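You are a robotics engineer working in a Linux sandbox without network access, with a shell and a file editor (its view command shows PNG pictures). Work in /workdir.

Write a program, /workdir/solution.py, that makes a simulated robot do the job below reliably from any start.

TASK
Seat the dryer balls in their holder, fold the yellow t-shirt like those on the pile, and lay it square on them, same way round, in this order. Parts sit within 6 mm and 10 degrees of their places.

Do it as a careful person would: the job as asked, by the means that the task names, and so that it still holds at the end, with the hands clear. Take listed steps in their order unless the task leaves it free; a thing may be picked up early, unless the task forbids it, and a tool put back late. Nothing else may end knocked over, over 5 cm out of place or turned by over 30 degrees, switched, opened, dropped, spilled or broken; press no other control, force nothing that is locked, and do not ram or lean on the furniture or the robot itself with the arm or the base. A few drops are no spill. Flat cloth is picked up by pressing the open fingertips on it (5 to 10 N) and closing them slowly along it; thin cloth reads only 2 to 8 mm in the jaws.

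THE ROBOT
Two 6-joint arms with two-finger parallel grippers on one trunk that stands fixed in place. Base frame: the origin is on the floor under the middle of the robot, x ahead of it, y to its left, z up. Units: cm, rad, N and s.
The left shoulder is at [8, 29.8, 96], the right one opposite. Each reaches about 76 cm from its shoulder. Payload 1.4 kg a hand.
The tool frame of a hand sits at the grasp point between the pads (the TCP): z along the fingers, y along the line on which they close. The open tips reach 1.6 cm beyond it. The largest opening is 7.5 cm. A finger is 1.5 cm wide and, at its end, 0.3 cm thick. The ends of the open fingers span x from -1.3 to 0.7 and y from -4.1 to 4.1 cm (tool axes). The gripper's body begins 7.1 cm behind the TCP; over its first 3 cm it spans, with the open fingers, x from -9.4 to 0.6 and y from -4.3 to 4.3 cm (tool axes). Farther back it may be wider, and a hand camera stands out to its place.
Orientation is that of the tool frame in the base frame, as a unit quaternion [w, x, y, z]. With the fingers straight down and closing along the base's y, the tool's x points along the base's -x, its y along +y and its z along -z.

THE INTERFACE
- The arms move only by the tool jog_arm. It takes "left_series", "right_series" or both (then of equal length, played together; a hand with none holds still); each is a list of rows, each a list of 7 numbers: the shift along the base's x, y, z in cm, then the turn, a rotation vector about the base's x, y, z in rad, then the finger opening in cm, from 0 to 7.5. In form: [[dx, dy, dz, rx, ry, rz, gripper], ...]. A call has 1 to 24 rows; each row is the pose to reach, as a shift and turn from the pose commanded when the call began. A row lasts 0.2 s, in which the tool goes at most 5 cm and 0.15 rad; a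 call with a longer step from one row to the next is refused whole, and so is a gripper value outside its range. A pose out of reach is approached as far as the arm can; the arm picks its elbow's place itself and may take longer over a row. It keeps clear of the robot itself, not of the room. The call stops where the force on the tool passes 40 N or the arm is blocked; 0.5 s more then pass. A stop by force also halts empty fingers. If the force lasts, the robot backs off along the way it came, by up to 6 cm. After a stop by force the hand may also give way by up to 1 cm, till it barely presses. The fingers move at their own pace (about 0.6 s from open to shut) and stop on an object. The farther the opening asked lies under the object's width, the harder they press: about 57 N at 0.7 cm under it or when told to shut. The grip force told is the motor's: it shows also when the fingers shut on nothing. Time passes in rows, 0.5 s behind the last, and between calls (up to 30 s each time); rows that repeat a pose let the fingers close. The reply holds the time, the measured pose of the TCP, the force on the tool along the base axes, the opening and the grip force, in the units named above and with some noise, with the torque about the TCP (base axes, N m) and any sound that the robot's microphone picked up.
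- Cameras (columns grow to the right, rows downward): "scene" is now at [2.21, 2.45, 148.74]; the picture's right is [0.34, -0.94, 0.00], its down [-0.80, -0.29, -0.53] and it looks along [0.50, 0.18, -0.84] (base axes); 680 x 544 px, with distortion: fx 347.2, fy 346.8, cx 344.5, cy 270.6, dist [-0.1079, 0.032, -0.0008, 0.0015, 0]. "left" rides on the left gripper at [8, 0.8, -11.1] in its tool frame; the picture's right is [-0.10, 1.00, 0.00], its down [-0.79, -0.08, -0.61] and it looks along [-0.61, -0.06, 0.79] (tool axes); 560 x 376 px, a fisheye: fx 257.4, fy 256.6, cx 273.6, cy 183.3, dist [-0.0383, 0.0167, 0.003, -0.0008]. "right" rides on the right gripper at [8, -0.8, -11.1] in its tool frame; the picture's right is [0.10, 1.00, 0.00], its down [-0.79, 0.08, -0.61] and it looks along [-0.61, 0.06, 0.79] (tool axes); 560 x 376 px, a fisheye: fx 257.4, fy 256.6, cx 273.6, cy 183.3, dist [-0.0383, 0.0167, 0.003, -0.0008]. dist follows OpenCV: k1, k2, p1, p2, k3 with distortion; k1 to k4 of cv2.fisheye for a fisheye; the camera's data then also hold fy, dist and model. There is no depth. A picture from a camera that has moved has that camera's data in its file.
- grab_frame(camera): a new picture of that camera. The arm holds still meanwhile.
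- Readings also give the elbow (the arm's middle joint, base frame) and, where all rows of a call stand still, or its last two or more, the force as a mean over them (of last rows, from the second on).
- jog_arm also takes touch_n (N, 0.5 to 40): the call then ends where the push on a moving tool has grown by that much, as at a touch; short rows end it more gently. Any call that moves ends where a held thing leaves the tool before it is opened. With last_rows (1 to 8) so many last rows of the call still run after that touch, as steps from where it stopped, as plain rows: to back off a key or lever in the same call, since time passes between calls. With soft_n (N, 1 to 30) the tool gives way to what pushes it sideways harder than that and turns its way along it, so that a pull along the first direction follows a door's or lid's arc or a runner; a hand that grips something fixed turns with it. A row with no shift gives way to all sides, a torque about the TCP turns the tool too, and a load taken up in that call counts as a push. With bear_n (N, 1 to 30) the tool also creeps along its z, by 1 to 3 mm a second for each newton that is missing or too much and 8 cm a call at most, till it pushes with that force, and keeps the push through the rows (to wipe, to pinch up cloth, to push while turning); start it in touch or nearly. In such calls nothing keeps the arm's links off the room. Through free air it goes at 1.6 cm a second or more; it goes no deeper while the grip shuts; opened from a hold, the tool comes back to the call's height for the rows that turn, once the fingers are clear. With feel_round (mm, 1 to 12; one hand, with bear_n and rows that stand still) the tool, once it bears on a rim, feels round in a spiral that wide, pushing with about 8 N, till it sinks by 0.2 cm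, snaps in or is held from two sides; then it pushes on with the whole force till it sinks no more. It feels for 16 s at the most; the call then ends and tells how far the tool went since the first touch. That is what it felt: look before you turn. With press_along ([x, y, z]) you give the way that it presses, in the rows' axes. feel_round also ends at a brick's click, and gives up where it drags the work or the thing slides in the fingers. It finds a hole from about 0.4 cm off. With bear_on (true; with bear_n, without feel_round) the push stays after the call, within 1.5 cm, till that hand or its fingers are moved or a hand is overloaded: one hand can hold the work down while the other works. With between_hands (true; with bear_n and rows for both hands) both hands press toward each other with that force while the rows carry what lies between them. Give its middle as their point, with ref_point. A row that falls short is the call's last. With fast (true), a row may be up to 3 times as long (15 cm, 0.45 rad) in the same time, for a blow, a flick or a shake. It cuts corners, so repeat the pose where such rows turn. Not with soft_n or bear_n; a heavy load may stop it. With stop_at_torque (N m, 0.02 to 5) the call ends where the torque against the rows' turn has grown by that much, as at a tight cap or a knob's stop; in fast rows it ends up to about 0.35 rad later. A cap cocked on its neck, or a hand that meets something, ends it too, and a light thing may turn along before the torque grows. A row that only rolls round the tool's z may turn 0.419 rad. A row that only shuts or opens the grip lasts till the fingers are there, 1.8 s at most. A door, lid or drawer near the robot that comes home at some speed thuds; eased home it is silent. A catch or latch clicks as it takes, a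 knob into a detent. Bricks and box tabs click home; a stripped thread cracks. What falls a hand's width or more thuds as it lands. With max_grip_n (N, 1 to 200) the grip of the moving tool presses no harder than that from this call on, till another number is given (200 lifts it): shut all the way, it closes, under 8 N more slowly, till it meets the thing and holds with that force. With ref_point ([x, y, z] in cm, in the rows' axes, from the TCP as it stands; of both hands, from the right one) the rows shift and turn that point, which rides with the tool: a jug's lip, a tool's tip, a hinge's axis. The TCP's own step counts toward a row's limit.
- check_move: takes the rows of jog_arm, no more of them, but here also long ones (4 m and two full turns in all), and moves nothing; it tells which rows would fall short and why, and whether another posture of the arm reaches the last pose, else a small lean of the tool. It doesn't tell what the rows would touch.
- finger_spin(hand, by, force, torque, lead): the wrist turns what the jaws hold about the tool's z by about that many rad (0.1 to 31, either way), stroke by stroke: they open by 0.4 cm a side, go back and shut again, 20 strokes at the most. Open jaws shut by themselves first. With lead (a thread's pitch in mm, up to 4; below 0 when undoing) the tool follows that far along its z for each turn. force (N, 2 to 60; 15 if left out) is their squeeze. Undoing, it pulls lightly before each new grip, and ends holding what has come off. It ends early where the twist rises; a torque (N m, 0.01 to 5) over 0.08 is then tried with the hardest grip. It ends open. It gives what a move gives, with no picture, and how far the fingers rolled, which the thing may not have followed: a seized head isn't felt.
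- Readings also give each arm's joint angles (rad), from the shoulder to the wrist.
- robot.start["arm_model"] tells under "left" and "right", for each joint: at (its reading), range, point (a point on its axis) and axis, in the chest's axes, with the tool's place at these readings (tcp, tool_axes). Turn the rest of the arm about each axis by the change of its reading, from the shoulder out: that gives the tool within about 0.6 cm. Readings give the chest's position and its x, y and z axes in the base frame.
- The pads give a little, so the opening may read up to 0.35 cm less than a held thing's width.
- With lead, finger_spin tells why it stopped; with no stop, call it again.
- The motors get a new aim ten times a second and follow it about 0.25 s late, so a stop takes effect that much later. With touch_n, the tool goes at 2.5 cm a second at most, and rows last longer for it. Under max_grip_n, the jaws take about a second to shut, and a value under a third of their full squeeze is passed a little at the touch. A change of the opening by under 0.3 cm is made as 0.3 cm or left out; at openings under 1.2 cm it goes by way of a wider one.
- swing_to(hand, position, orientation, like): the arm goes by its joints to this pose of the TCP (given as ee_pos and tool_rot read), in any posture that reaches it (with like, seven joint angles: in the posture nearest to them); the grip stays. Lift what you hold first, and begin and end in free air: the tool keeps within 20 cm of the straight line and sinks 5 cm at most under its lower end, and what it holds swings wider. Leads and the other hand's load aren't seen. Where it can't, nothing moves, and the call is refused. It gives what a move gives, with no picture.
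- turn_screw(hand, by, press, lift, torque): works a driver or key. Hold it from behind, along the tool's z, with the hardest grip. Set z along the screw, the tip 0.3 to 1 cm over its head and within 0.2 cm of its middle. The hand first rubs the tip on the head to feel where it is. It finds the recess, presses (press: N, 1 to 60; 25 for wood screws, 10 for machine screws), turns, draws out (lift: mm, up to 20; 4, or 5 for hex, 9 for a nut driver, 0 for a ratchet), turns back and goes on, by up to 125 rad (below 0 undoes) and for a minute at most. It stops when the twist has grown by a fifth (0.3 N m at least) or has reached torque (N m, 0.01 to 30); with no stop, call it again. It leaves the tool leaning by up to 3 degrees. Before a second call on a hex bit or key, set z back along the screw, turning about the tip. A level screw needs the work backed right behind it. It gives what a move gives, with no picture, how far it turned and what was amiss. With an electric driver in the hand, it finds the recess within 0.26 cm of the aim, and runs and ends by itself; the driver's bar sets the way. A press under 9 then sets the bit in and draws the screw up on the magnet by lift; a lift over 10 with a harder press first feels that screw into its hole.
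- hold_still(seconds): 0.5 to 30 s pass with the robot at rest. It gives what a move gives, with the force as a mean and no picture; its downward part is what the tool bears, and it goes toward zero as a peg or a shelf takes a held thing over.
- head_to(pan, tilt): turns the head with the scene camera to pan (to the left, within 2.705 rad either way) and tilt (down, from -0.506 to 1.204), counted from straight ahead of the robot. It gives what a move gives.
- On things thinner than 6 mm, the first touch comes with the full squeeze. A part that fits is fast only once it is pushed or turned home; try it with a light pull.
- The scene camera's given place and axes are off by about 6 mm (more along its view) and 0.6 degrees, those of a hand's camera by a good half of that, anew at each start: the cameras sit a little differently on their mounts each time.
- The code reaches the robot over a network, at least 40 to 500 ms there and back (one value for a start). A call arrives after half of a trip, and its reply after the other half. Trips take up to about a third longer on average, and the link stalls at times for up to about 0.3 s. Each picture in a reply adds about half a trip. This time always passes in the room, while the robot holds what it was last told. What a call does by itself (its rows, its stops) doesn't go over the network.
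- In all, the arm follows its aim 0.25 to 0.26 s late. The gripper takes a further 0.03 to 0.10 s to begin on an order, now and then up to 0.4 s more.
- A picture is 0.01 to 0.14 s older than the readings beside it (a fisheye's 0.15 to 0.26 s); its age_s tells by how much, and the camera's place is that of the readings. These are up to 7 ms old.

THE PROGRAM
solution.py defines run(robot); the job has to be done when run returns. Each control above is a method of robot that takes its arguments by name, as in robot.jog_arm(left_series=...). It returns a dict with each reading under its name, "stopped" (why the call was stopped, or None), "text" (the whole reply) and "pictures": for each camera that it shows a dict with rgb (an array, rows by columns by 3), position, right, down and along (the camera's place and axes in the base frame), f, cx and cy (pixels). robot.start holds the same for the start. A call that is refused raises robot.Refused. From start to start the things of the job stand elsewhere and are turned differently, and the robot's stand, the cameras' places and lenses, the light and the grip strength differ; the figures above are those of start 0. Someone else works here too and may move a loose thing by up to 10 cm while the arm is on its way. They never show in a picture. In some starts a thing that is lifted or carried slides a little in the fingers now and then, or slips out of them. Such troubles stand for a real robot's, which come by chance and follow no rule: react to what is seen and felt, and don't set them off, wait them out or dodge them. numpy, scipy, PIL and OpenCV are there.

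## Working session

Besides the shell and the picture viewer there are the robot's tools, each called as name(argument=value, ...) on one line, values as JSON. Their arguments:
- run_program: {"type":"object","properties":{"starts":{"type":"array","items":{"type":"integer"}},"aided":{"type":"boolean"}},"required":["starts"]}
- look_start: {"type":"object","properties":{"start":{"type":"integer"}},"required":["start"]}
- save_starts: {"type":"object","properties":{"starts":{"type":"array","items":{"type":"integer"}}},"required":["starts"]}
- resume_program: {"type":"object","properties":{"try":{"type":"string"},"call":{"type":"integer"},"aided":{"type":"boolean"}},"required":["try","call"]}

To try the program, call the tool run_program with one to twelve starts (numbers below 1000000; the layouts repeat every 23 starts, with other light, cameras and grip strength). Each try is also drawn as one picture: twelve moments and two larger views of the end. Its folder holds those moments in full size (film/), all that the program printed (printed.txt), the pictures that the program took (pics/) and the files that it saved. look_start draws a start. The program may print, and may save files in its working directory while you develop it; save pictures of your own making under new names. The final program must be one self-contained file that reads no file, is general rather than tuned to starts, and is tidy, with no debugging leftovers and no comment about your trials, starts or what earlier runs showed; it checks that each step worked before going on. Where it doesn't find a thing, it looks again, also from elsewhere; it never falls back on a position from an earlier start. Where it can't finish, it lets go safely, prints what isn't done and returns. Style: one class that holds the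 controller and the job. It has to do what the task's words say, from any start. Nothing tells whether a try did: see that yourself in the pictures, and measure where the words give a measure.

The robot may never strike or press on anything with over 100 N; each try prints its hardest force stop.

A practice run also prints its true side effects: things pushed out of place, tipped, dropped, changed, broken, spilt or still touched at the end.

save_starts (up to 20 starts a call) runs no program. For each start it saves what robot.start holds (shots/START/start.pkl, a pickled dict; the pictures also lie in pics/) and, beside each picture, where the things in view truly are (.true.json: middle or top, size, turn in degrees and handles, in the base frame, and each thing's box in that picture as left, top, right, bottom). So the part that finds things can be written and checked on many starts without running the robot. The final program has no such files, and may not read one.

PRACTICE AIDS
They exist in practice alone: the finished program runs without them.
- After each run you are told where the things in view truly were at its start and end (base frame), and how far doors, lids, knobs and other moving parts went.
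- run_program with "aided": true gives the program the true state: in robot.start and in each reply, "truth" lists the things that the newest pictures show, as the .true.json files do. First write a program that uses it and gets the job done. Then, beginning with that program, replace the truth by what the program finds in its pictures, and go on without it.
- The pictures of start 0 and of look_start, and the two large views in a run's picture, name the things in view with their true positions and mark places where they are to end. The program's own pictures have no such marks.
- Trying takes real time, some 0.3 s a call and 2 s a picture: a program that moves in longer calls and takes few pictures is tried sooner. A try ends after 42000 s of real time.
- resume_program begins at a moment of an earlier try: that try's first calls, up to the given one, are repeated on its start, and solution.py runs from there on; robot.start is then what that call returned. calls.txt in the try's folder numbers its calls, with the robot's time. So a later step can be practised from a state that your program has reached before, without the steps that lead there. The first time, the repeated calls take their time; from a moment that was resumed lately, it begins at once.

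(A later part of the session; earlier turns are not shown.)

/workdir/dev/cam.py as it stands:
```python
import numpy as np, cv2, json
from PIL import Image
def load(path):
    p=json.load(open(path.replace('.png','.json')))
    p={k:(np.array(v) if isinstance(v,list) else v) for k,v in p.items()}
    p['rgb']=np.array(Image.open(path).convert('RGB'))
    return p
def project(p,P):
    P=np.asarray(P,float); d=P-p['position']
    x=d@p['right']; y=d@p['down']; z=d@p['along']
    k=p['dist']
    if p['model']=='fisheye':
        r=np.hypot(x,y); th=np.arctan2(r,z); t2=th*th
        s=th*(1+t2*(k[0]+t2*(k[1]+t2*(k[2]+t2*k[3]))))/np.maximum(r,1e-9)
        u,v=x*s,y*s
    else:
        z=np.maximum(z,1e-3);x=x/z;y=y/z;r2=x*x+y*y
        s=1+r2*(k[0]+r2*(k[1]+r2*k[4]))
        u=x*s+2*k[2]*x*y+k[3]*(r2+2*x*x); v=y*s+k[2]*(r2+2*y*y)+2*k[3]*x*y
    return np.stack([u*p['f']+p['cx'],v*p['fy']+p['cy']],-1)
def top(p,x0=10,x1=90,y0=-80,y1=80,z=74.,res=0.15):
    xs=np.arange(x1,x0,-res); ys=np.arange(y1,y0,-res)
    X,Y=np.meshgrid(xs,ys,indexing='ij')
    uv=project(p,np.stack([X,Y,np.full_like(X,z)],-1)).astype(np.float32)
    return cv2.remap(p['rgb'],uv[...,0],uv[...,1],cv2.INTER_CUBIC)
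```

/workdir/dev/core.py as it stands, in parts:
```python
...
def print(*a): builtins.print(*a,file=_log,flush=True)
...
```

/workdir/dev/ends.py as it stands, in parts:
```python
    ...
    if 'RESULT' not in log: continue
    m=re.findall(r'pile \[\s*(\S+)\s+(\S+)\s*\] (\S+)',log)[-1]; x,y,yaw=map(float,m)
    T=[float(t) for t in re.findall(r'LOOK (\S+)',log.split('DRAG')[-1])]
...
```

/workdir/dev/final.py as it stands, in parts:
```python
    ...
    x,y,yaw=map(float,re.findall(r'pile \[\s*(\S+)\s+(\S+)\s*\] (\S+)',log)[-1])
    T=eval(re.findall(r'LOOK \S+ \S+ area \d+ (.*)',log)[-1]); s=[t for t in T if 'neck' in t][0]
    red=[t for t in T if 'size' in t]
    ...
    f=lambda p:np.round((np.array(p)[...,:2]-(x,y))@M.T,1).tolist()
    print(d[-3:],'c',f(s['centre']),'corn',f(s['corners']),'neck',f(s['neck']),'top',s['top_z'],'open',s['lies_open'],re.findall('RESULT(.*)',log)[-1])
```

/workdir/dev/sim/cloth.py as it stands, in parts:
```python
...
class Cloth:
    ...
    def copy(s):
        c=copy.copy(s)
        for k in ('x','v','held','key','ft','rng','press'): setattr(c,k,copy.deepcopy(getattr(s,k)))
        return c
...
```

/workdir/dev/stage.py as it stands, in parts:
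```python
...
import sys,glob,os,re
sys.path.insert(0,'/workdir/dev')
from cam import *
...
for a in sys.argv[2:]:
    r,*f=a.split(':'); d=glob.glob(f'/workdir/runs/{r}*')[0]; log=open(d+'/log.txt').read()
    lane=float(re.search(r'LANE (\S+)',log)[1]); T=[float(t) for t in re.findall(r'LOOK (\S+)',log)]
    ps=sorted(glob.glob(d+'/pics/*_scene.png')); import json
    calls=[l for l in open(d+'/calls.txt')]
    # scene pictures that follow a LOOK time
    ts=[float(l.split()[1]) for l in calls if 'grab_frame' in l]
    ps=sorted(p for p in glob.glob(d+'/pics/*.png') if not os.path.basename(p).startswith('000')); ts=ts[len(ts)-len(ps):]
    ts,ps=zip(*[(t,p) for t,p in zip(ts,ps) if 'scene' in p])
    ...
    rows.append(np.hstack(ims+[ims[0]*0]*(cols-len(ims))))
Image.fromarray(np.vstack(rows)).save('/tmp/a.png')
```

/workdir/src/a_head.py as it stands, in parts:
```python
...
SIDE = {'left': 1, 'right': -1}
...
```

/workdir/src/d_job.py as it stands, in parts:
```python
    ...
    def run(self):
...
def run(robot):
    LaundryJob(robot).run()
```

```bash
cd /workdir && cat dev/stage.py | head -40; cat > dev/spread.py <<'E'
"""spread.py run... : the looks of the spreading stage"""
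import sys,glob,os,re
sys.path.insert(0,'/workdir/dev')
from cam import *
S=int(os.environ.get('S',310)); cols=int(os.environ.get('C',6)); ims=[]; P=eval(os.environ.get('P','[-3,-2,-1]'))
for d in [d for r in sys.argv[1:] for d in sorted(glob.glob(f'/workdir/runs/{r}*'))]:
    log=open(d+'/log.txt').read()
    if 'LANE' not in log: continue
    lane=float(re.findall(r'LANE (\S+)',log)[0]); edge=float(re.findall(r'edge (\S+) reach',log)[0])
    T=[float(t) for t in re.findall(r'LOOK (\S+)',log.split('SIDE')[0])]
    ts=[float(l.split()[1]) for l in open(d+'/calls.txt') if 'grab_frame' in l]
    ps=sorted(p for p in glob.glob(d+'/pics/*.png') if not os.path.basename(p).startswith('000')); ts=ts[len(ts)-len(ps):]
    ts,ps=zip(*[(u,p) for u,p in zip(ts,ps) if 'scene' in p])
    ks=[min(range(len(ts)),key=lambda k:abs(ts[k]-t-0.3)+(9 if ts[k]<t-0.06 else 0)) for t in T]
    for k in ([ks[min(i,len(ks)-1)] for i in P] if P else ks):
        D=54; x=max(edge,27)+20
        im=top(load(ps[k]),x0=x-D/2,x1=x+D/2,y0=lane-D/2,y1=lane+D/2,res=D/S,z=74.5)[:S,:S]
        im=np.clip(im*(205/np.percentile(im,90)),0,255).astype(np.uint8).copy()
        cv2.putText(im,os.path.basename(d).replace('start','')+' '+os.path.basename(ps[k])[:3],(3,11),0,0.4,(255,0,0),1); ims.append(im)
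while len(ims)%cols: ims.append(ims[0]*0)
Image.fromarray(np.vstack([np.hstack(ims[i:i+cols]) for i in range(0,len(ims),cols)])).save('/tmp/a.png')
E
S=310 python3 dev/spread.py 044
```

```text
"""stage.py cols run... : the parked-arm scene pictures (LOOKs) of the shirt, centred on the lane"""
import sys,glob,os,re
sys.path.insert(0,'/workdir/dev')
from cam import *
S=int(os.environ.get('S',220)); D=float(os.environ.get('D',66)); cols=int(sys.argv[1]); rows=[]
for a in sys.argv[2:]:
    r,*f=a.split(':'); d=glob.glob(f'/workdir/runs/{r}*')[0]; log=open(d+'/log.txt').read()
    lane=float(re.search(r'LANE (\S+)',log)[1]); T=[float(t) for t in re.findall(r'LOOK (\S+)',log)]
    ps=sorted(glob.glob(d+'/pics/*_scene.png')); import json
    calls=[l for l in open(d+'/calls.txt')]
    # scene pictures that follow a LOOK time
    ts=[float(l.split()[1]) for l in calls if 'grab_frame' in l]
    ps=sorted(p for p in glob.glob(d+'/pics/*.png') if not os.path.basename(p).startswith('000')); ts=ts[len(ts)-len(ps):]
    ts,ps=zip(*[(t,p) for t,p in zip(ts,ps) if 'scene' in p])
    pick=sorted({min(range(len(ts)),key=lambda k:abs(ts[k]-t-0.3)+(9 if ts[k]<t-0.06 else 0)) for t in T})
    if f: pick=eval('pick['+f[0].replace('..',':')+']')
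    ims=[]
    for k in pick[:cols]:
        im=top(load(ps[k]),x0=49-D/2,x1=49+D/2,y0=lane-D/2,y1=lane+D/2,res=D/S,z=74.5)[:S,:S].copy()
        cv2.putText(im,os.path.basename(d).replace('start','')+' '+os.path.basename(ps[k])[:3],(3,11),0,0.38,(255,0,0),1); ims.append(im)
    rows.append(np.hstack(ims+[ims[0]*0]*(cols-len(ims))))
Image.fromarray(np.vstack(rows)).save('/tmp/a.png')
```

View /tmp/a.png

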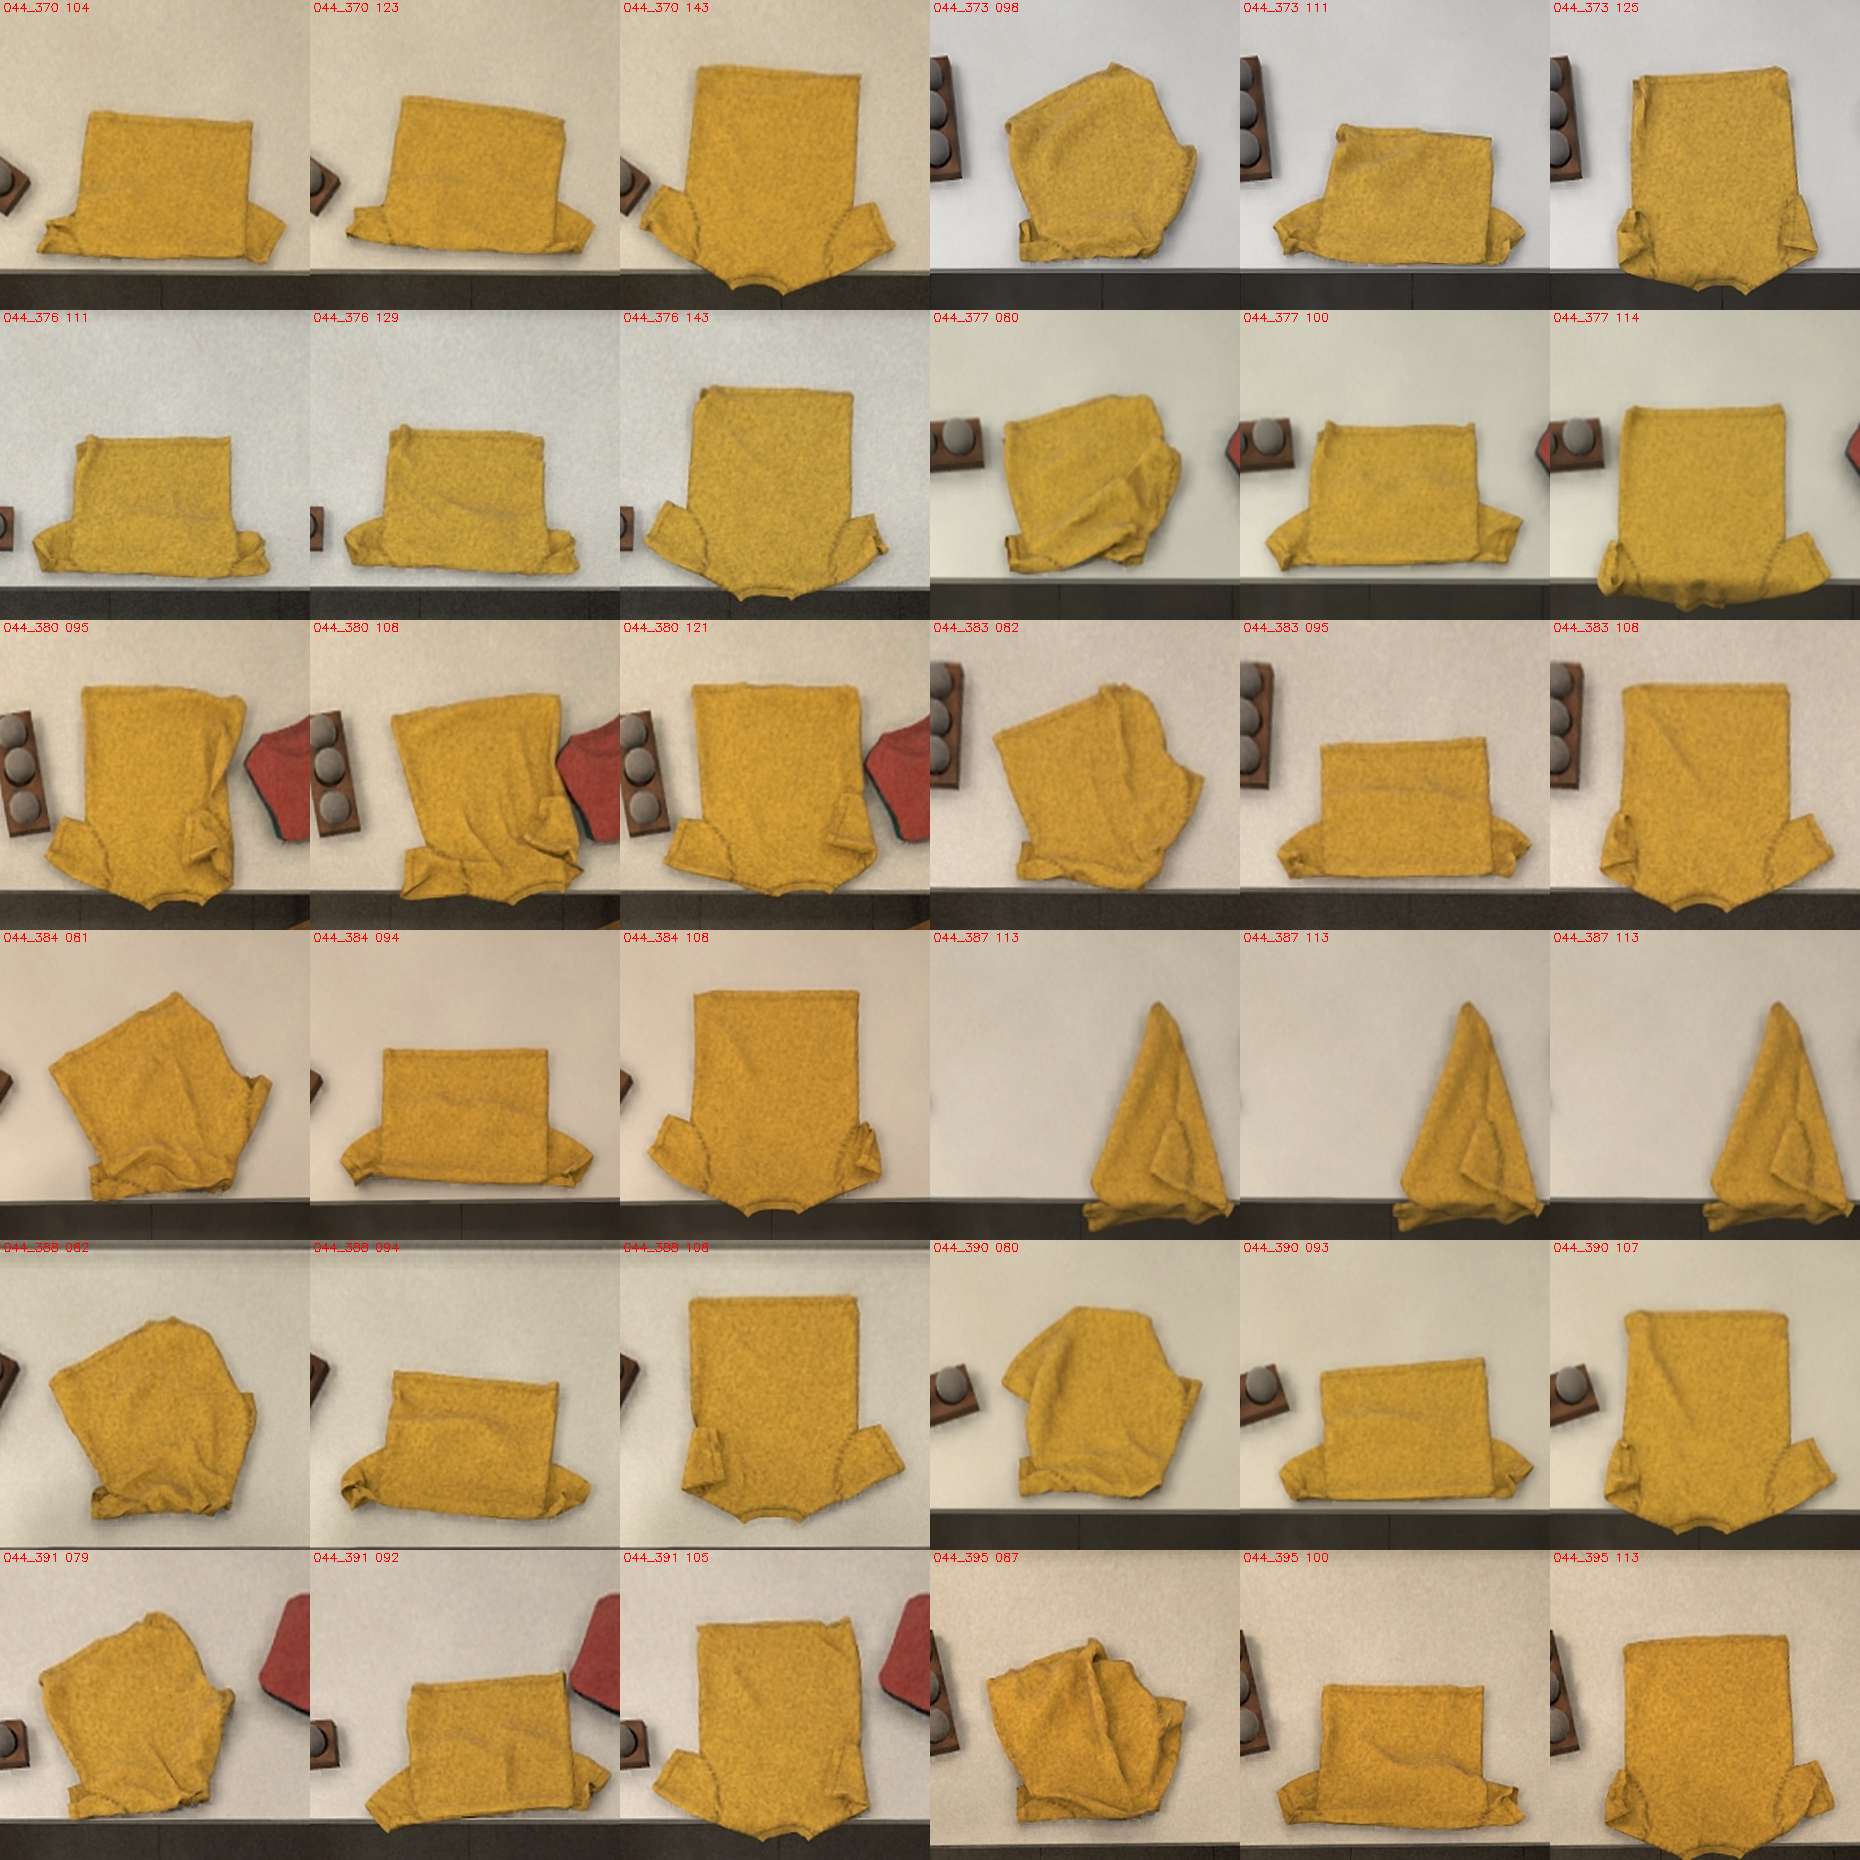

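```bash
cd /workdir && sed -n '/LANE/,$p' runs/044_start387/log.txt | cut -c1-190 | head -60; P='[]' S=300 python3 dev/spread.py 044_start387
```

```text
LANE 0.0 gap 8.28 hem 66.0 edge 31.8 reach 61.21
LOOK 76.6 262 area 293 [{'centre': [53.9, -6.5, 76.4], 'corners': [[57.2, 5.4, 74.2], [44.3, -4.9, 75.1], [48.8, -14.7, 78.0], [65.0, -14.1, 74.4]], 'top_z': 81.0, 'own_corners': [[52.3, -4.
LOOK 76.6 265 area 286 [{'centre': [53.9, -6.5, 76.4], 'corners': [[57.2, 5.4, 74.2], [44.3, -4.9, 75.1], [48.8, -14.7, 78.0], [65.0, -14.1, 74.4]], 'top_z': 81.0, 'own_corners': [[52.3, -4.
HEAP [54.5 -6.5] turn 143.0 goal [47.3  0. ]
LOOK 93.3 605 area 309 [{'centre': [48.5, 0.6, 76.0], 'corners': [[49.1, 14.4, 74.4], [37.2, -4.7, 74.2], [52.5, -8.5, 75.3], [56.8, 1.8, 78.1]], 'top_z': 79.8, 'own_corners': [[48.2, -1.0, 
HEAP [48.8  0.5] turn 21.0 goal [47.3  0. ]
LAY [array([50.4, 12.6]), array([40.3, -5.3])] (np.float64(9.5), np.float64(-9.5))
  stance [(30, 0, 0), (120, 10, 10)] gap 6.07 cost 4.0
  shift left [-0.3 -0. ] + [0.3 1.3] n 147 cost 0.36
  touch left [50.2 12.5 74.3] target [50.1 12.6 73.5] goal [50.4 13.9] [-0.1, 0.3, 4.2]
  shift right [-0.2  0.1] + [-0.6 -0.7] n 166 cost 0.27
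  touch right [40.2 -5.1 74.5] target [40.1 -5.2 73.5] goal [39.3 -5.6] [-1.8, -1.9, 5.2]
  closed left 104.7 [50.9 13.2 74.2] [-1.5, -0.7, 6.0] 0.2
  closed right 104.7 [40.2 -4.9 74.5] [-0.4, -0.5, 7.0] 0.65
  drawn True 111.3 [(array([35. , 11.2, 74.8]), 0.2, [0.3, -0.4, 0.7]), (array([34.2, -9.5, 75.3]), 0.29, [0.4, 0.3, 0.0])]
LOOK 118.3 1075 area 841 [{'centre': [45.9, -2.8, 74.7], 'corners': [[55.4, 16.3, 74.2], [32.5, 11.7, 74.9], [33.5, -12.5, 75.3], [64.6, -9.2, 75.1]], 'top_z': 77.1, 'own_corners': [[55.5, 1
LAY [array([34. , 10.6]), array([ 50.8, -19. ])] [ 19.5 -19.5]
  stance [(-45, 0, 0), (45, 0, 0)] gap 15.66 cost 0.0
  shift left [-0.1  0.7] + [-1.3 -0.8] n 59 cost 0.2
  touch left [33.9 11.3 74.3] target [33.9 11.3 73.4] goal [32.6 10.5] [-1.4, 1.3, 8.3]
  shift right [-0.6 -0.3] + [0.3 0.3] n 171 cost 0.16
  touch right [ 50.4 -19.3  74.2] target [ 50.2 -19.3  73.4] goal [ 50.5 -19. ] [-2.5, -0.6, 4.2]
  closed left 128.3 [31.8 10.5 74.1] [-1.2, -0.4, 7.3] 0.27
  closed right 128.3 [ 50.3 -18.9  74.2] [-2.0, -0.6, 5.7] 0.34
  drawn True 134.6 [(array([34.4, 19. , 75. ]), 0.25, [0.8, -1.4, 0.1]), (array([ 35.6, -18.7,  74.7]), 0.32, [0.3, 1.5, 0.7])]
LOOK 140.5 1459 area 751 [{'centre': [42.7, 0.5, 74.6], 'corners': [[57.4, 14.2, 74.5], [33.2, 20.0, 74.9], [34.5, -18.4, 74.7], [57.1, -14.5, 74.6]], 'top_z': 77.3, 'own_corners': [[57.4, 1
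  frame [57.7 -1.7] 178.0 W 31.98 L 23.43 fill 0.92
LAY [array([56.8, 12.8]), array([ 56.2, -13.4])] (13.3, -13.3)
  stance [(-75, 20, 33), (75, 20, 33)] gap 16.36 cost 32.0
  shift left [-0.9  0.3] + [0.3 0.8] n 231 cost 0.2
  touch left [56.2 12.9 74.6] target [55.9 13.1 74. ] goal [56.3 13.3] [-0.5, 0.5, 1.8]
  shift right [-0.4 -0.1] + [ 0.1 -0.4] n 259 cost 0.21
  touch right [ 56.  -13.4  74.6] target [ 55.8 -13.5  74. ] goal [ 56.1 -13.3] [-0.3, -0.2, 2.2]
  closed left 152.5 [56.2 13.1 74.5] [-1.1, 0.6, 5.6] 0.0
  closed right 152.5 [ 56.  -13.2  74.5] [-1.8, -1.4, 4.2] 0.22
  shift left [-0.9  0.3] + [-0.5  1.3] n 143 cost 0.32
  touch left [56.2 13.1 74.7] target [55.9 13.1 74. ] goal [54.6 13.2] [3.1, -0.2, 1.6]
  closed left 160.8 [55.  13.2 74.4] [-1.3, 0.3, 3.9] 0.2
  STOPPED 162.4 stopped in row 3 (left hand): the held thing left the tool; the commanded pose is now the measured one [] [array([55. , 13.3, 83.4]), array([ 55.7, -13.2,  82.6])]
  drawn False 169.5 [(array([62.6, 13.3, 75.9]), 0.0, [0.2, -0.8, -0.1]), (array([ 64.3, -13.3,  75.7]), 0.22, [-5.9, -0.1, 0.0])]
LOOK 176.4 2228 area 553 [{'centre': [41.0, -12.7, 73.8], 'corners': [[31.0, 0.6, 69.9], [28.6, -24.7, 74.9], [62.3, -15.2, 75.4], [65.3, -11.7, 75.3]], 'top_z': 76.7, 'own_corners': [[38.0,
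  frame [ 64.3 -15.3] 173.0 W 12.63 L 39.01 fill 0.69
LAY [array([ 64.6, -12.6]), array([ 63.4, -13.8])] (np.float64(1.048528137423859), np.float64(-1.048528137423859))
  NO STANCE [array([ 63.7, -12.3,  75.2]), array([ 63. , -13.9,  75. ])]
LOOK 176.4 2230 area 552 [{'centre': [41.0, -12.7, 73.8], 'corners': [[31.0, 0.6, 69.9], [28.6, -24.7, 74.9], [62.3, -15.2, 75.4], [65.3, -11.7, 75.3]], 'top_z': 76.7, 'own_corners': [[38.0,
  frame [ 64.3 -15.3] 173.0 W 12.63 L 39.03 fill 0.69
LAY [array([ 64.6, -12.6]), array([ 63.4, -13.8])] (np.float64(1.048528137423859), np.float64(-1.048528137423859))
  NO STANCE [array([ 63.7, -12.3,  75.2]), array([ 63. , -13.9,  75. ])]
LOOK 176.4 2232 area 552 [{'centre': [41.0, -12.7, 73.8], 'corners': [[31.0, 0.6, 69.9], [28.6, -24.7, 74.9], [62.3, -15.2, 75.4], [65.3, -11.7, 75.3]], 'top_z': 76.7, 'own_corners': [[38.0,
  frame [ 64.3 -15.3] 173.0 W 12.63 L 39.03 fill 0.69
LAY [array([ 64.6, -12.6]), array([ 63.4, -13.8])] (np.float64(1.048528137423859), np.float64(-1.048528137423859))
  NO STANCE [array([ 63.7, -12.3,  75.2]), array([ 63. , -13.9,  75. ])]
LOOK 176.4 2235 area 553 [{'centre': [41.0, -12.7, 73.8], 'corners': [[31.0, 0.6, 69.9], [28.6, -24.7, 74.9], [62.3, -15.2, 75.4], [65.3, -11.7, 75.3]], 'top_z': 76.7, 'own_corners': [[38.0,
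  frame [ 63.8 -16.8] 168.0 W 13.01 L 39.53 fill 0.69
LAY [array([ 64.6, -12.6]), array([ 62.8, -14.2])] (np.float64(1.404159457879236), np.float64(-1.404159457879236))
  NO STANCE [array([ 63.7, -12.3,  75.2]), array([ 62.4, -14.3,  75. ])]
LOOK 176.4 2237 area 553 [{'centre': [41.0, -12.7, 73.8], 'corners': [[31.0, 0.6, 69.9], [28.6, -24.7, 74.9], [62.3, -15.2, 75.4], [65.3, -11.7, 75.3]], 'top_z': 76.7, 'own_corners': [[38.0,
  frame [ 64.3 -15.3] 173.0 W 12.63 L 39.03 fill 0.69
LAY [array([ 64.6, -12.6]), array([ 63.4, -13.8])] (np.float64(1.048528137423859), np.float64(-1.048528137423859))
  NO STANCE [array([ 63.7, -12.3,  75.2]), array([ 63. , -13.9,  75. ])]
```

View /tmp/a.png

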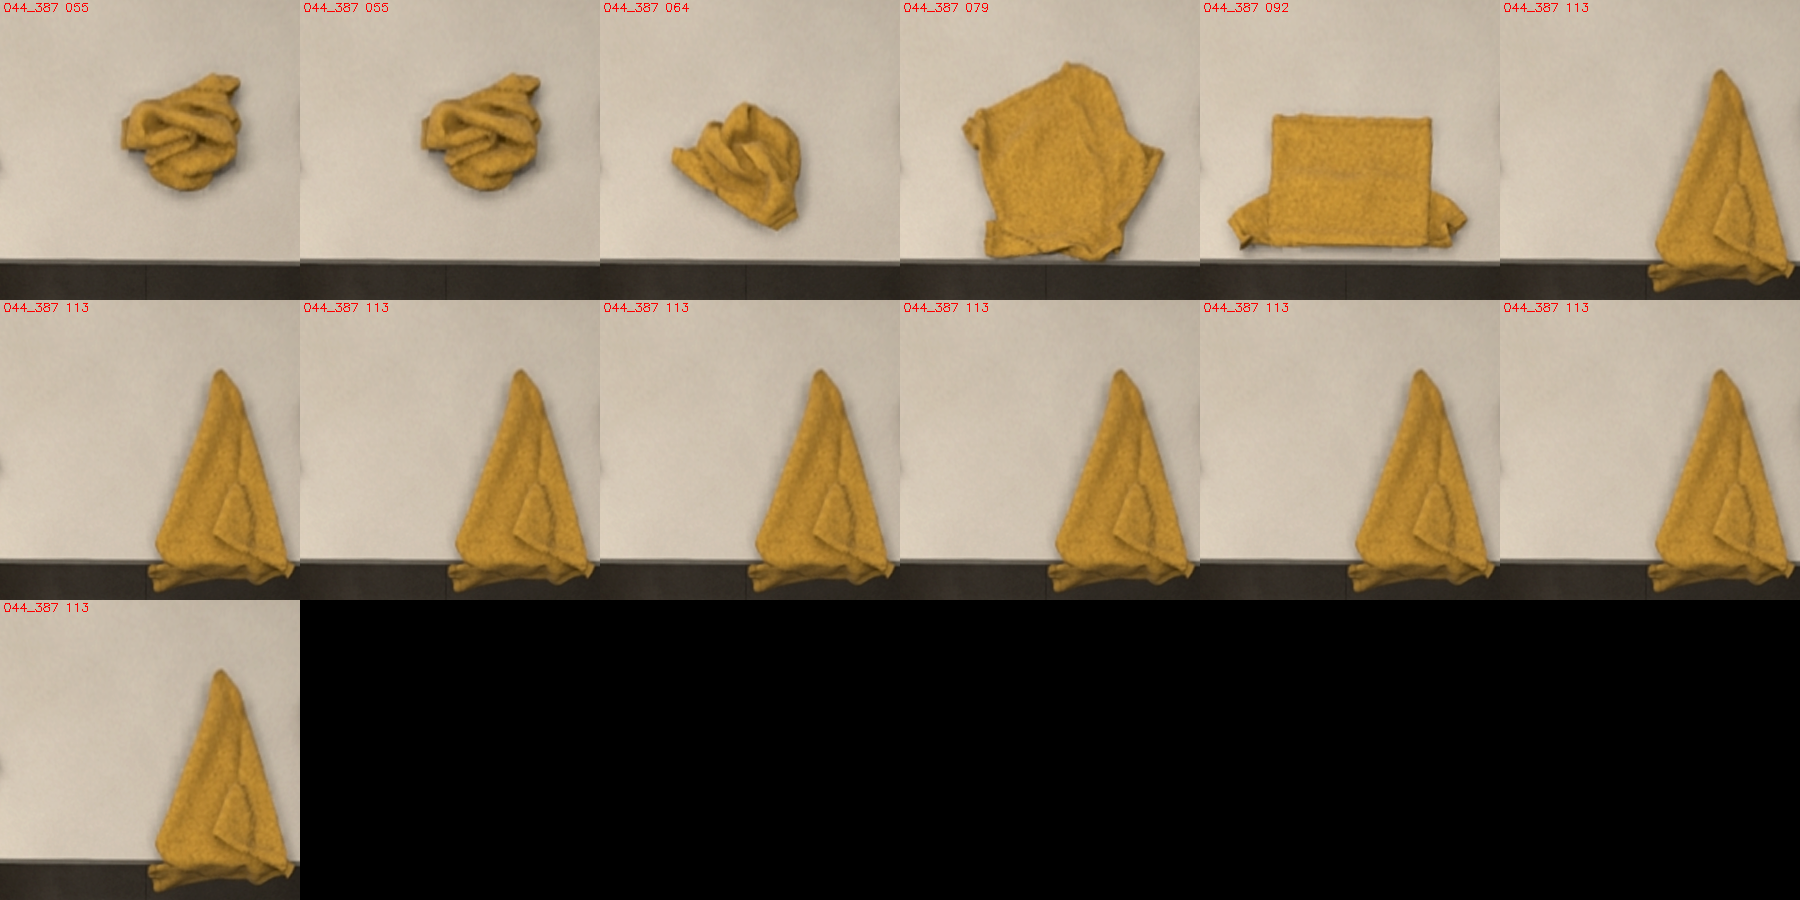

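```bash
cd /workdir && cat > dev/pf.py <<'E'
import sys,glob,re,numpy as np
for r in sys.argv[1:]:
  R=[]
  for d in sorted(glob.glob(f'/workdir/runs/{r}*')):
    st=None; T={}
    for l in open(d+'/log.txt'):
        m=re.match(r'(LAY|SIDE|HALF|DRAG)',l)
        if m: st=m.group(1)
        m=re.match(r'\s+touch (\w+) \[\s*(\S+)\s+(\S+)\s+(\S+)\s*\] target \[\s*(\S+)\s+(\S+)\s+(\S+)\s*\] goal \[\s*(\S+)\s+(\S+)\s*\] \[(.*)\]',l)
        if m: T[m.group(1)]=(float(m.group(4)),float(m.group(7)),float(m.group(10).split(',')[2]))
        m=re.match(r'\s+closed (\w+) \S+ \[\s*(\S+)\s+(\S+)\s+(\S+)\s*\] \[(.*)\] (\S+)',l)
        if m:
            h=m.group(1); v=list(map(float,m.groups()[1:4])); rr=np.hypot(v[0]-6,v[1]-(30 if h=='left' else -30))
            R.append((st,rr,T[h][0]-v[2],T[h][0]-T[h][1],T[h][2],float(m.group(5).split(',')[2]),float(m.group(6))))
  for st in ('LAY','SIDE'):
    for lo,hi in ((20,46),(46,54),(54,59),(59,70)):
      x=np.array([k[1:] for k in R if k[0]==st and lo<=k[1]<hi])
      if len(x): print(r,st,lo,len(x),'sink %.2f lag %.2f Ftouch %.1f Fclosed %.1f'%tuple(np.median(x[:,1:5],0)),'F10 %.1f'%np.percentile(x[:,4],10),'fails',(x[:,5]<0.08).sum(),'open',np.percentile(x[:,5],[20,50]))
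E
python3 dev/pf.py 042 043 044; grep -h -c 'left the' runs/04[234]*/log.txt | tr '\n' ' '; grep 'left the' runs/0[34]*/log.txt | cut -c1-200
```

```text
042 LAY 20 44 sink 0.00 lag 0.90 Ftouch 5.3 Fclosed 6.2 F10 4.7 fails 0 open [0.276 0.34 ]
042 LAY 46 23 sink 0.10 lag 0.80 Ftouch 3.3 Fclosed 5.4 F10 3.7 fails 0 open [0.24 0.28]
042 LAY 54 7 sink 0.10 lag 0.70 Ftouch 3.1 Fclosed 6.2 F10 4.1 fails 0 open [0.246 0.27 ]
042 LAY 59 7 sink 0.00 lag 1.10 Ftouch 2.4 Fclosed 4.8 F10 3.8 fails 1 open [0.198 0.24 ]
042 SIDE 20 3 sink 0.00 lag 1.10 Ftouch 5.8 Fclosed 5.7 F10 5.1 fails 0 open [0.32 0.32]
042 SIDE 46 5 sink 0.00 lag 1.20 Ftouch 4.1 Fclosed 5.2 F10 4.5 fails 0 open [0.292 0.35 ]
042 SIDE 54 9 sink 0.00 lag 1.10 Ftouch 4.1 Fclosed 5.2 F10 4.7 fails 0 open [0.224 0.27 ]
042 SIDE 59 33 sink 0.10 lag 1.00 Ftouch 2.3 Fclosed 4.8 F10 3.7 fails 0 open [0.22 0.26]
043 LAY 20 44 sink 0.10 lag 0.90 Ftouch 5.3 Fclosed 6.1 F10 4.6 fails 0 open [0.276 0.32 ]
043 LAY 46 24 sink 0.00 lag 0.80 Ftouch 3.3 Fclosed 4.8 F10 3.9 fails 0 open [0.23 0.26]
043 LAY 54 2 sink 0.15 lag 0.75 Ftouch 2.7 Fclosed 4.4 F10 4.2 fails 0 open [0.23  0.245]
043 LAY 59 2 sink 0.00 lag 0.75 Ftouch 2.4 Fclosed 4.6 F10 4.4 fails 0 open [0.324 0.375]
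043 SIDE 46 7 sink 0.00 lag 1.20 Ftouch 4.4 Fclosed 5.9 F10 4.2 fails 0 open [0.382 0.4  ]
043 SIDE 54 8 sink 0.10 lag 1.00 Ftouch 3.3 Fclosed 5.4 F10 4.3 fails 0 open [0.32 0.39]
043 SIDE 59 33 sink 0.00 lag 1.00 Ftouch 2.2 Fclosed 4.5 F10 3.5 fails 0 open [0.224 0.29 ]
044 LAY 20 36 sink 0.05 lag 0.85 Ftouch 5.3 Fclosed 6.4 F10 4.3 fails 0 open [0.28  0.335]
044 LAY 46 31 sink 0.10 lag 0.80 Ftouch 3.2 Fclosed 5.2 F10 3.9 fails 2 open [0.2  0.26]
044 LAY 54 9 sink 0.00 lag 0.90 Ftouch 3.5 Fclosed 6.0 F10 3.0 fails 0 open [0.216 0.26 ]
044 LAY 59 9 sink 0.00 lag 1.10 Ftouch 2.9 Fclosed 5.0 F10 4.1 fails 4 open [0.   0.17]
044 SIDE 20 3 sink 0.00 lag 1.00 Ftouch 6.2 Fclosed 5.5 F10 3.9 fails 0 open [0.284 0.29 ]
044 SIDE 46 4 sink 0.05 lag 1.20 Ftouch 4.4 Fclosed 5.2 F10 3.8 fails 0 open [0.308 0.385]
044 SIDE 54 9 sink 0.00 lag 1.00 Ftouch 2.9 Fclosed 4.6 F10 3.7 fails 0 open [0.296 0.4  ]
044 SIDE 59 30 sink 0.00 lag 1.00 Ftouch 2.5 Fclosed 4.6 F10 3.7 fails 1 open [0.2   0.255]
0 1 0 0 0 0 0 0 0 0 0 0 1 0 0 0 0 0 0 0 1 0 0 0 1 0 0 0 0 0 0 1 0 0 0 0 runs/030_start258/log.txt:  STOPPED 14.8 stopped in row 8 (left hand): the held thing left the tool; the commanded pose is now the measured one [] [array([46.2, 12.4, 85.5])]
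runs/042_start325/log.txt:  STOPPED 50.3 stopped in row 8 (left hand): the held thing left the tool; the commanded pose is now the measured one [] [array([39.8,  0.2, 85.7])]
runs/043_start346/log.txt:  STOPPED 308.5 stopped in row 3 (left hand): the held thing left the tool; the commanded pose is now the measured one [] [array([33. ,  1.7, 77.4])]
runs/043_start359/log.txt:  STOPPED 245.7 stopped in row 11 (left hand): the held thing left the tool; the commanded pose is now the measured one [] [array([32. ,  4.6, 75.1]), array([35.5, -7.1, 74.6
runs/044_start370/log.txt:  STOPPED 357.4 stopped in row 4 (right hand): the held thing left the tool; the commanded pose is now the measured one [] [array([39.4, -0.9, 77.1]), array([ 36.8, -12.1,  7
runs/044_start387/log.txt:  STOPPED 162.4 stopped in row 3 (left hand): the held thing left the tool; the commanded pose is now the measured one [] [array([55. , 13.3, 83.4]), array([ 55.7, -13.2,  82
```

```bash
cd /workdir && cat > dev/shear.py <<'E'
"""shear.py run : true neck against hem, on the table and on the pile"""
import sys,glob,re,numpy as np
for d in [d for r in sys.argv[1:] for d in sorted(glob.glob(f'/workdir/runs/{r}*'))]:
    log=open(d+'/log.txt').read()
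    if 'RESULT' not in log: continue
    x,y,yaw=map(float,re.findall(r'pile \[\s*(\S+)\s+(\S+)\s*\] (\S+)',log)[-1])
    i=log.rindex('DRAG'); out=[]
    pk=re.findall(r'packet \[\s*(\S+)\s+(\S+)\s*\] (\S+) L (\S+) W (\S+) fill (\S+)',log[:i])[-1]
    pe=re.findall(r'packet \[\s*(\S+)\s+(\S+)\s*\] (\S+) L (\S+) W (\S+) fill (\S+)',log)[-1]
    for txt,p in ((log[:i],pk),(log,pe)):
        s=[t for t in eval(re.findall(r'LOOK \S+ \S+ area \d+ (.*)',txt)[-1]) if 'neck' in t][0]
        w=float(p[2]); u=np.array([np.cos(np.radians(w)),np.sin(np.radians(w))]); M=np.array([u,[-u[1],u[0]]])
        f=lambda q:(np.array(q)[...,:2]-s['centre'][:2])@M.T
        hem=f(s['own_corners'][:2]).mean(0); n=f(s['neck']); c=f(s['corners'])
        out.append('hem %5.1f %5.1f neck %5.1f %5.1f  span %4.1f x %4.1f top %4.1f open %.2f | app %s x %s fill %s'%(*hem,*n,*np.ptp(c,axis=0),s['top_z']-(74 if p is pk else 78.1),s['lies_open'],*p[3:]))
    print(d[-3:],'yaw %3.0f'%yaw,'  ||  '.join(out))
E
python3 dev/shear.py 044; S=380 C=5 D=30 P='[-1]' Z=79.5 python3 dev/ends.py 044
```

```text
373 yaw -18 hem   7.7  -1.5 neck   4.0  -0.6  span 18.0 x 15.8 top  6.3 open 0.23 | app 18.28 x 16.06 fill 0.9  ||  hem   8.4  -2.0 neck   8.8  -1.0  span 17.7 x 18.5 top  4.4 open 0.26 | app 22.52 x 18.69 fill 0.75
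376 yaw  -3 hem   8.5  -0.1 neck   5.3   0.6  span 17.4 x 16.1 top  6.4 open 0.25 | app 17.6 x 15.41 fill 0.94  ||  hem   8.9  -0.3 neck   9.1  -0.4  span 18.8 x 17.2 top  4.1 open 0.26 | app 19.04 x 16.97 fill 0.9
377 yaw  30 hem   7.8  -1.8 neck   7.2  -0.1  span 17.5 x 17.5 top  7.2 open 0.26 | app 19.81 x 19.17 fill 0.83  ||  hem   8.5  -0.0 neck   6.8  -1.5  span 16.0 x 19.5 top  3.8 open 0.27 | app 18.48 x 21.25 fill 0.83
380 yaw  25 hem   6.2  -3.6 neck   8.8  -0.5  span 19.6 x 18.2 top  4.7 open 0.26 | app 20.9 x 18.55 fill 0.81  ||  hem   6.3  -2.4 neck   9.1  -0.9  span 19.5 x 18.2 top  4.1 open 0.28 | app 20.03 x 20.93 fill 0.84
383 yaw  14 hem   7.5  -1.2 neck   2.1   0.5  span 16.2 x 16.9 top  5.7 open 0.23 | app 17.44 x 16.81 fill 0.89  ||  hem   8.1  -1.1 neck   9.1  -1.2  span 17.4 x 17.1 top  4.2 open 0.26 | app 20.55 x 19.41 fill 0.8
384 yaw -24 hem   7.1   0.1 neck   9.1   1.9  span 16.8 x 17.0 top  4.9 open 0.24 | app 20.14 x 16.86 fill 0.84  ||  hem   7.7   0.2 neck   9.4   0.6  span 17.9 x 16.1 top  3.7 open 0.26 | app 20.65 x 17.26 fill 0.87
388 yaw  28 hem   6.5  -1.5 neck   4.2  -1.9  span 16.9 x 16.7 top  6.7 open 0.22 | app 18.96 x 16.92 fill 0.83  ||  hem   6.5  -2.6 neck   9.2  -2.6  span 17.9 x 22.0 top  3.7 open 0.31 | app 21.0 x 22.77 fill 0.78
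390 yaw  20 hem   8.6  -0.4 neck   6.6   1.1  span 18.2 x 15.2 top  5.4 open 0.25 | app 18.53 x 17.23 fill 0.89  ||  hem   9.6  -0.2 neck   8.0  -1.1  span 19.0 x 16.0 top  4.4 open 0.27 | app 19.77 x 20.89 fill 0.82
391 yaw -23 hem   7.3   2.1 neck   8.2   2.7  span 16.4 x 21.4 top  5.2 open 0.28 | app 19.18 x 20.83 fill 0.82  ||  hem   8.7   1.5 neck   8.1   1.6  span 16.8 x 17.9 top  4.6 open 0.27 | app 19.8 x 19.3 fill 0.78
395 yaw  37 hem   7.1   0.8 neck   4.2  -0.2  span 16.6 x 15.5 top  6.8 open 0.22 | app 18.31 x 16.26 fill 0.87  ||  hem   7.4   1.7 neck   9.2  -1.1  span 19.6 x 14.1 top  3.7 open 0.26 | app 19.72 x 19.12 fill 0.86
```

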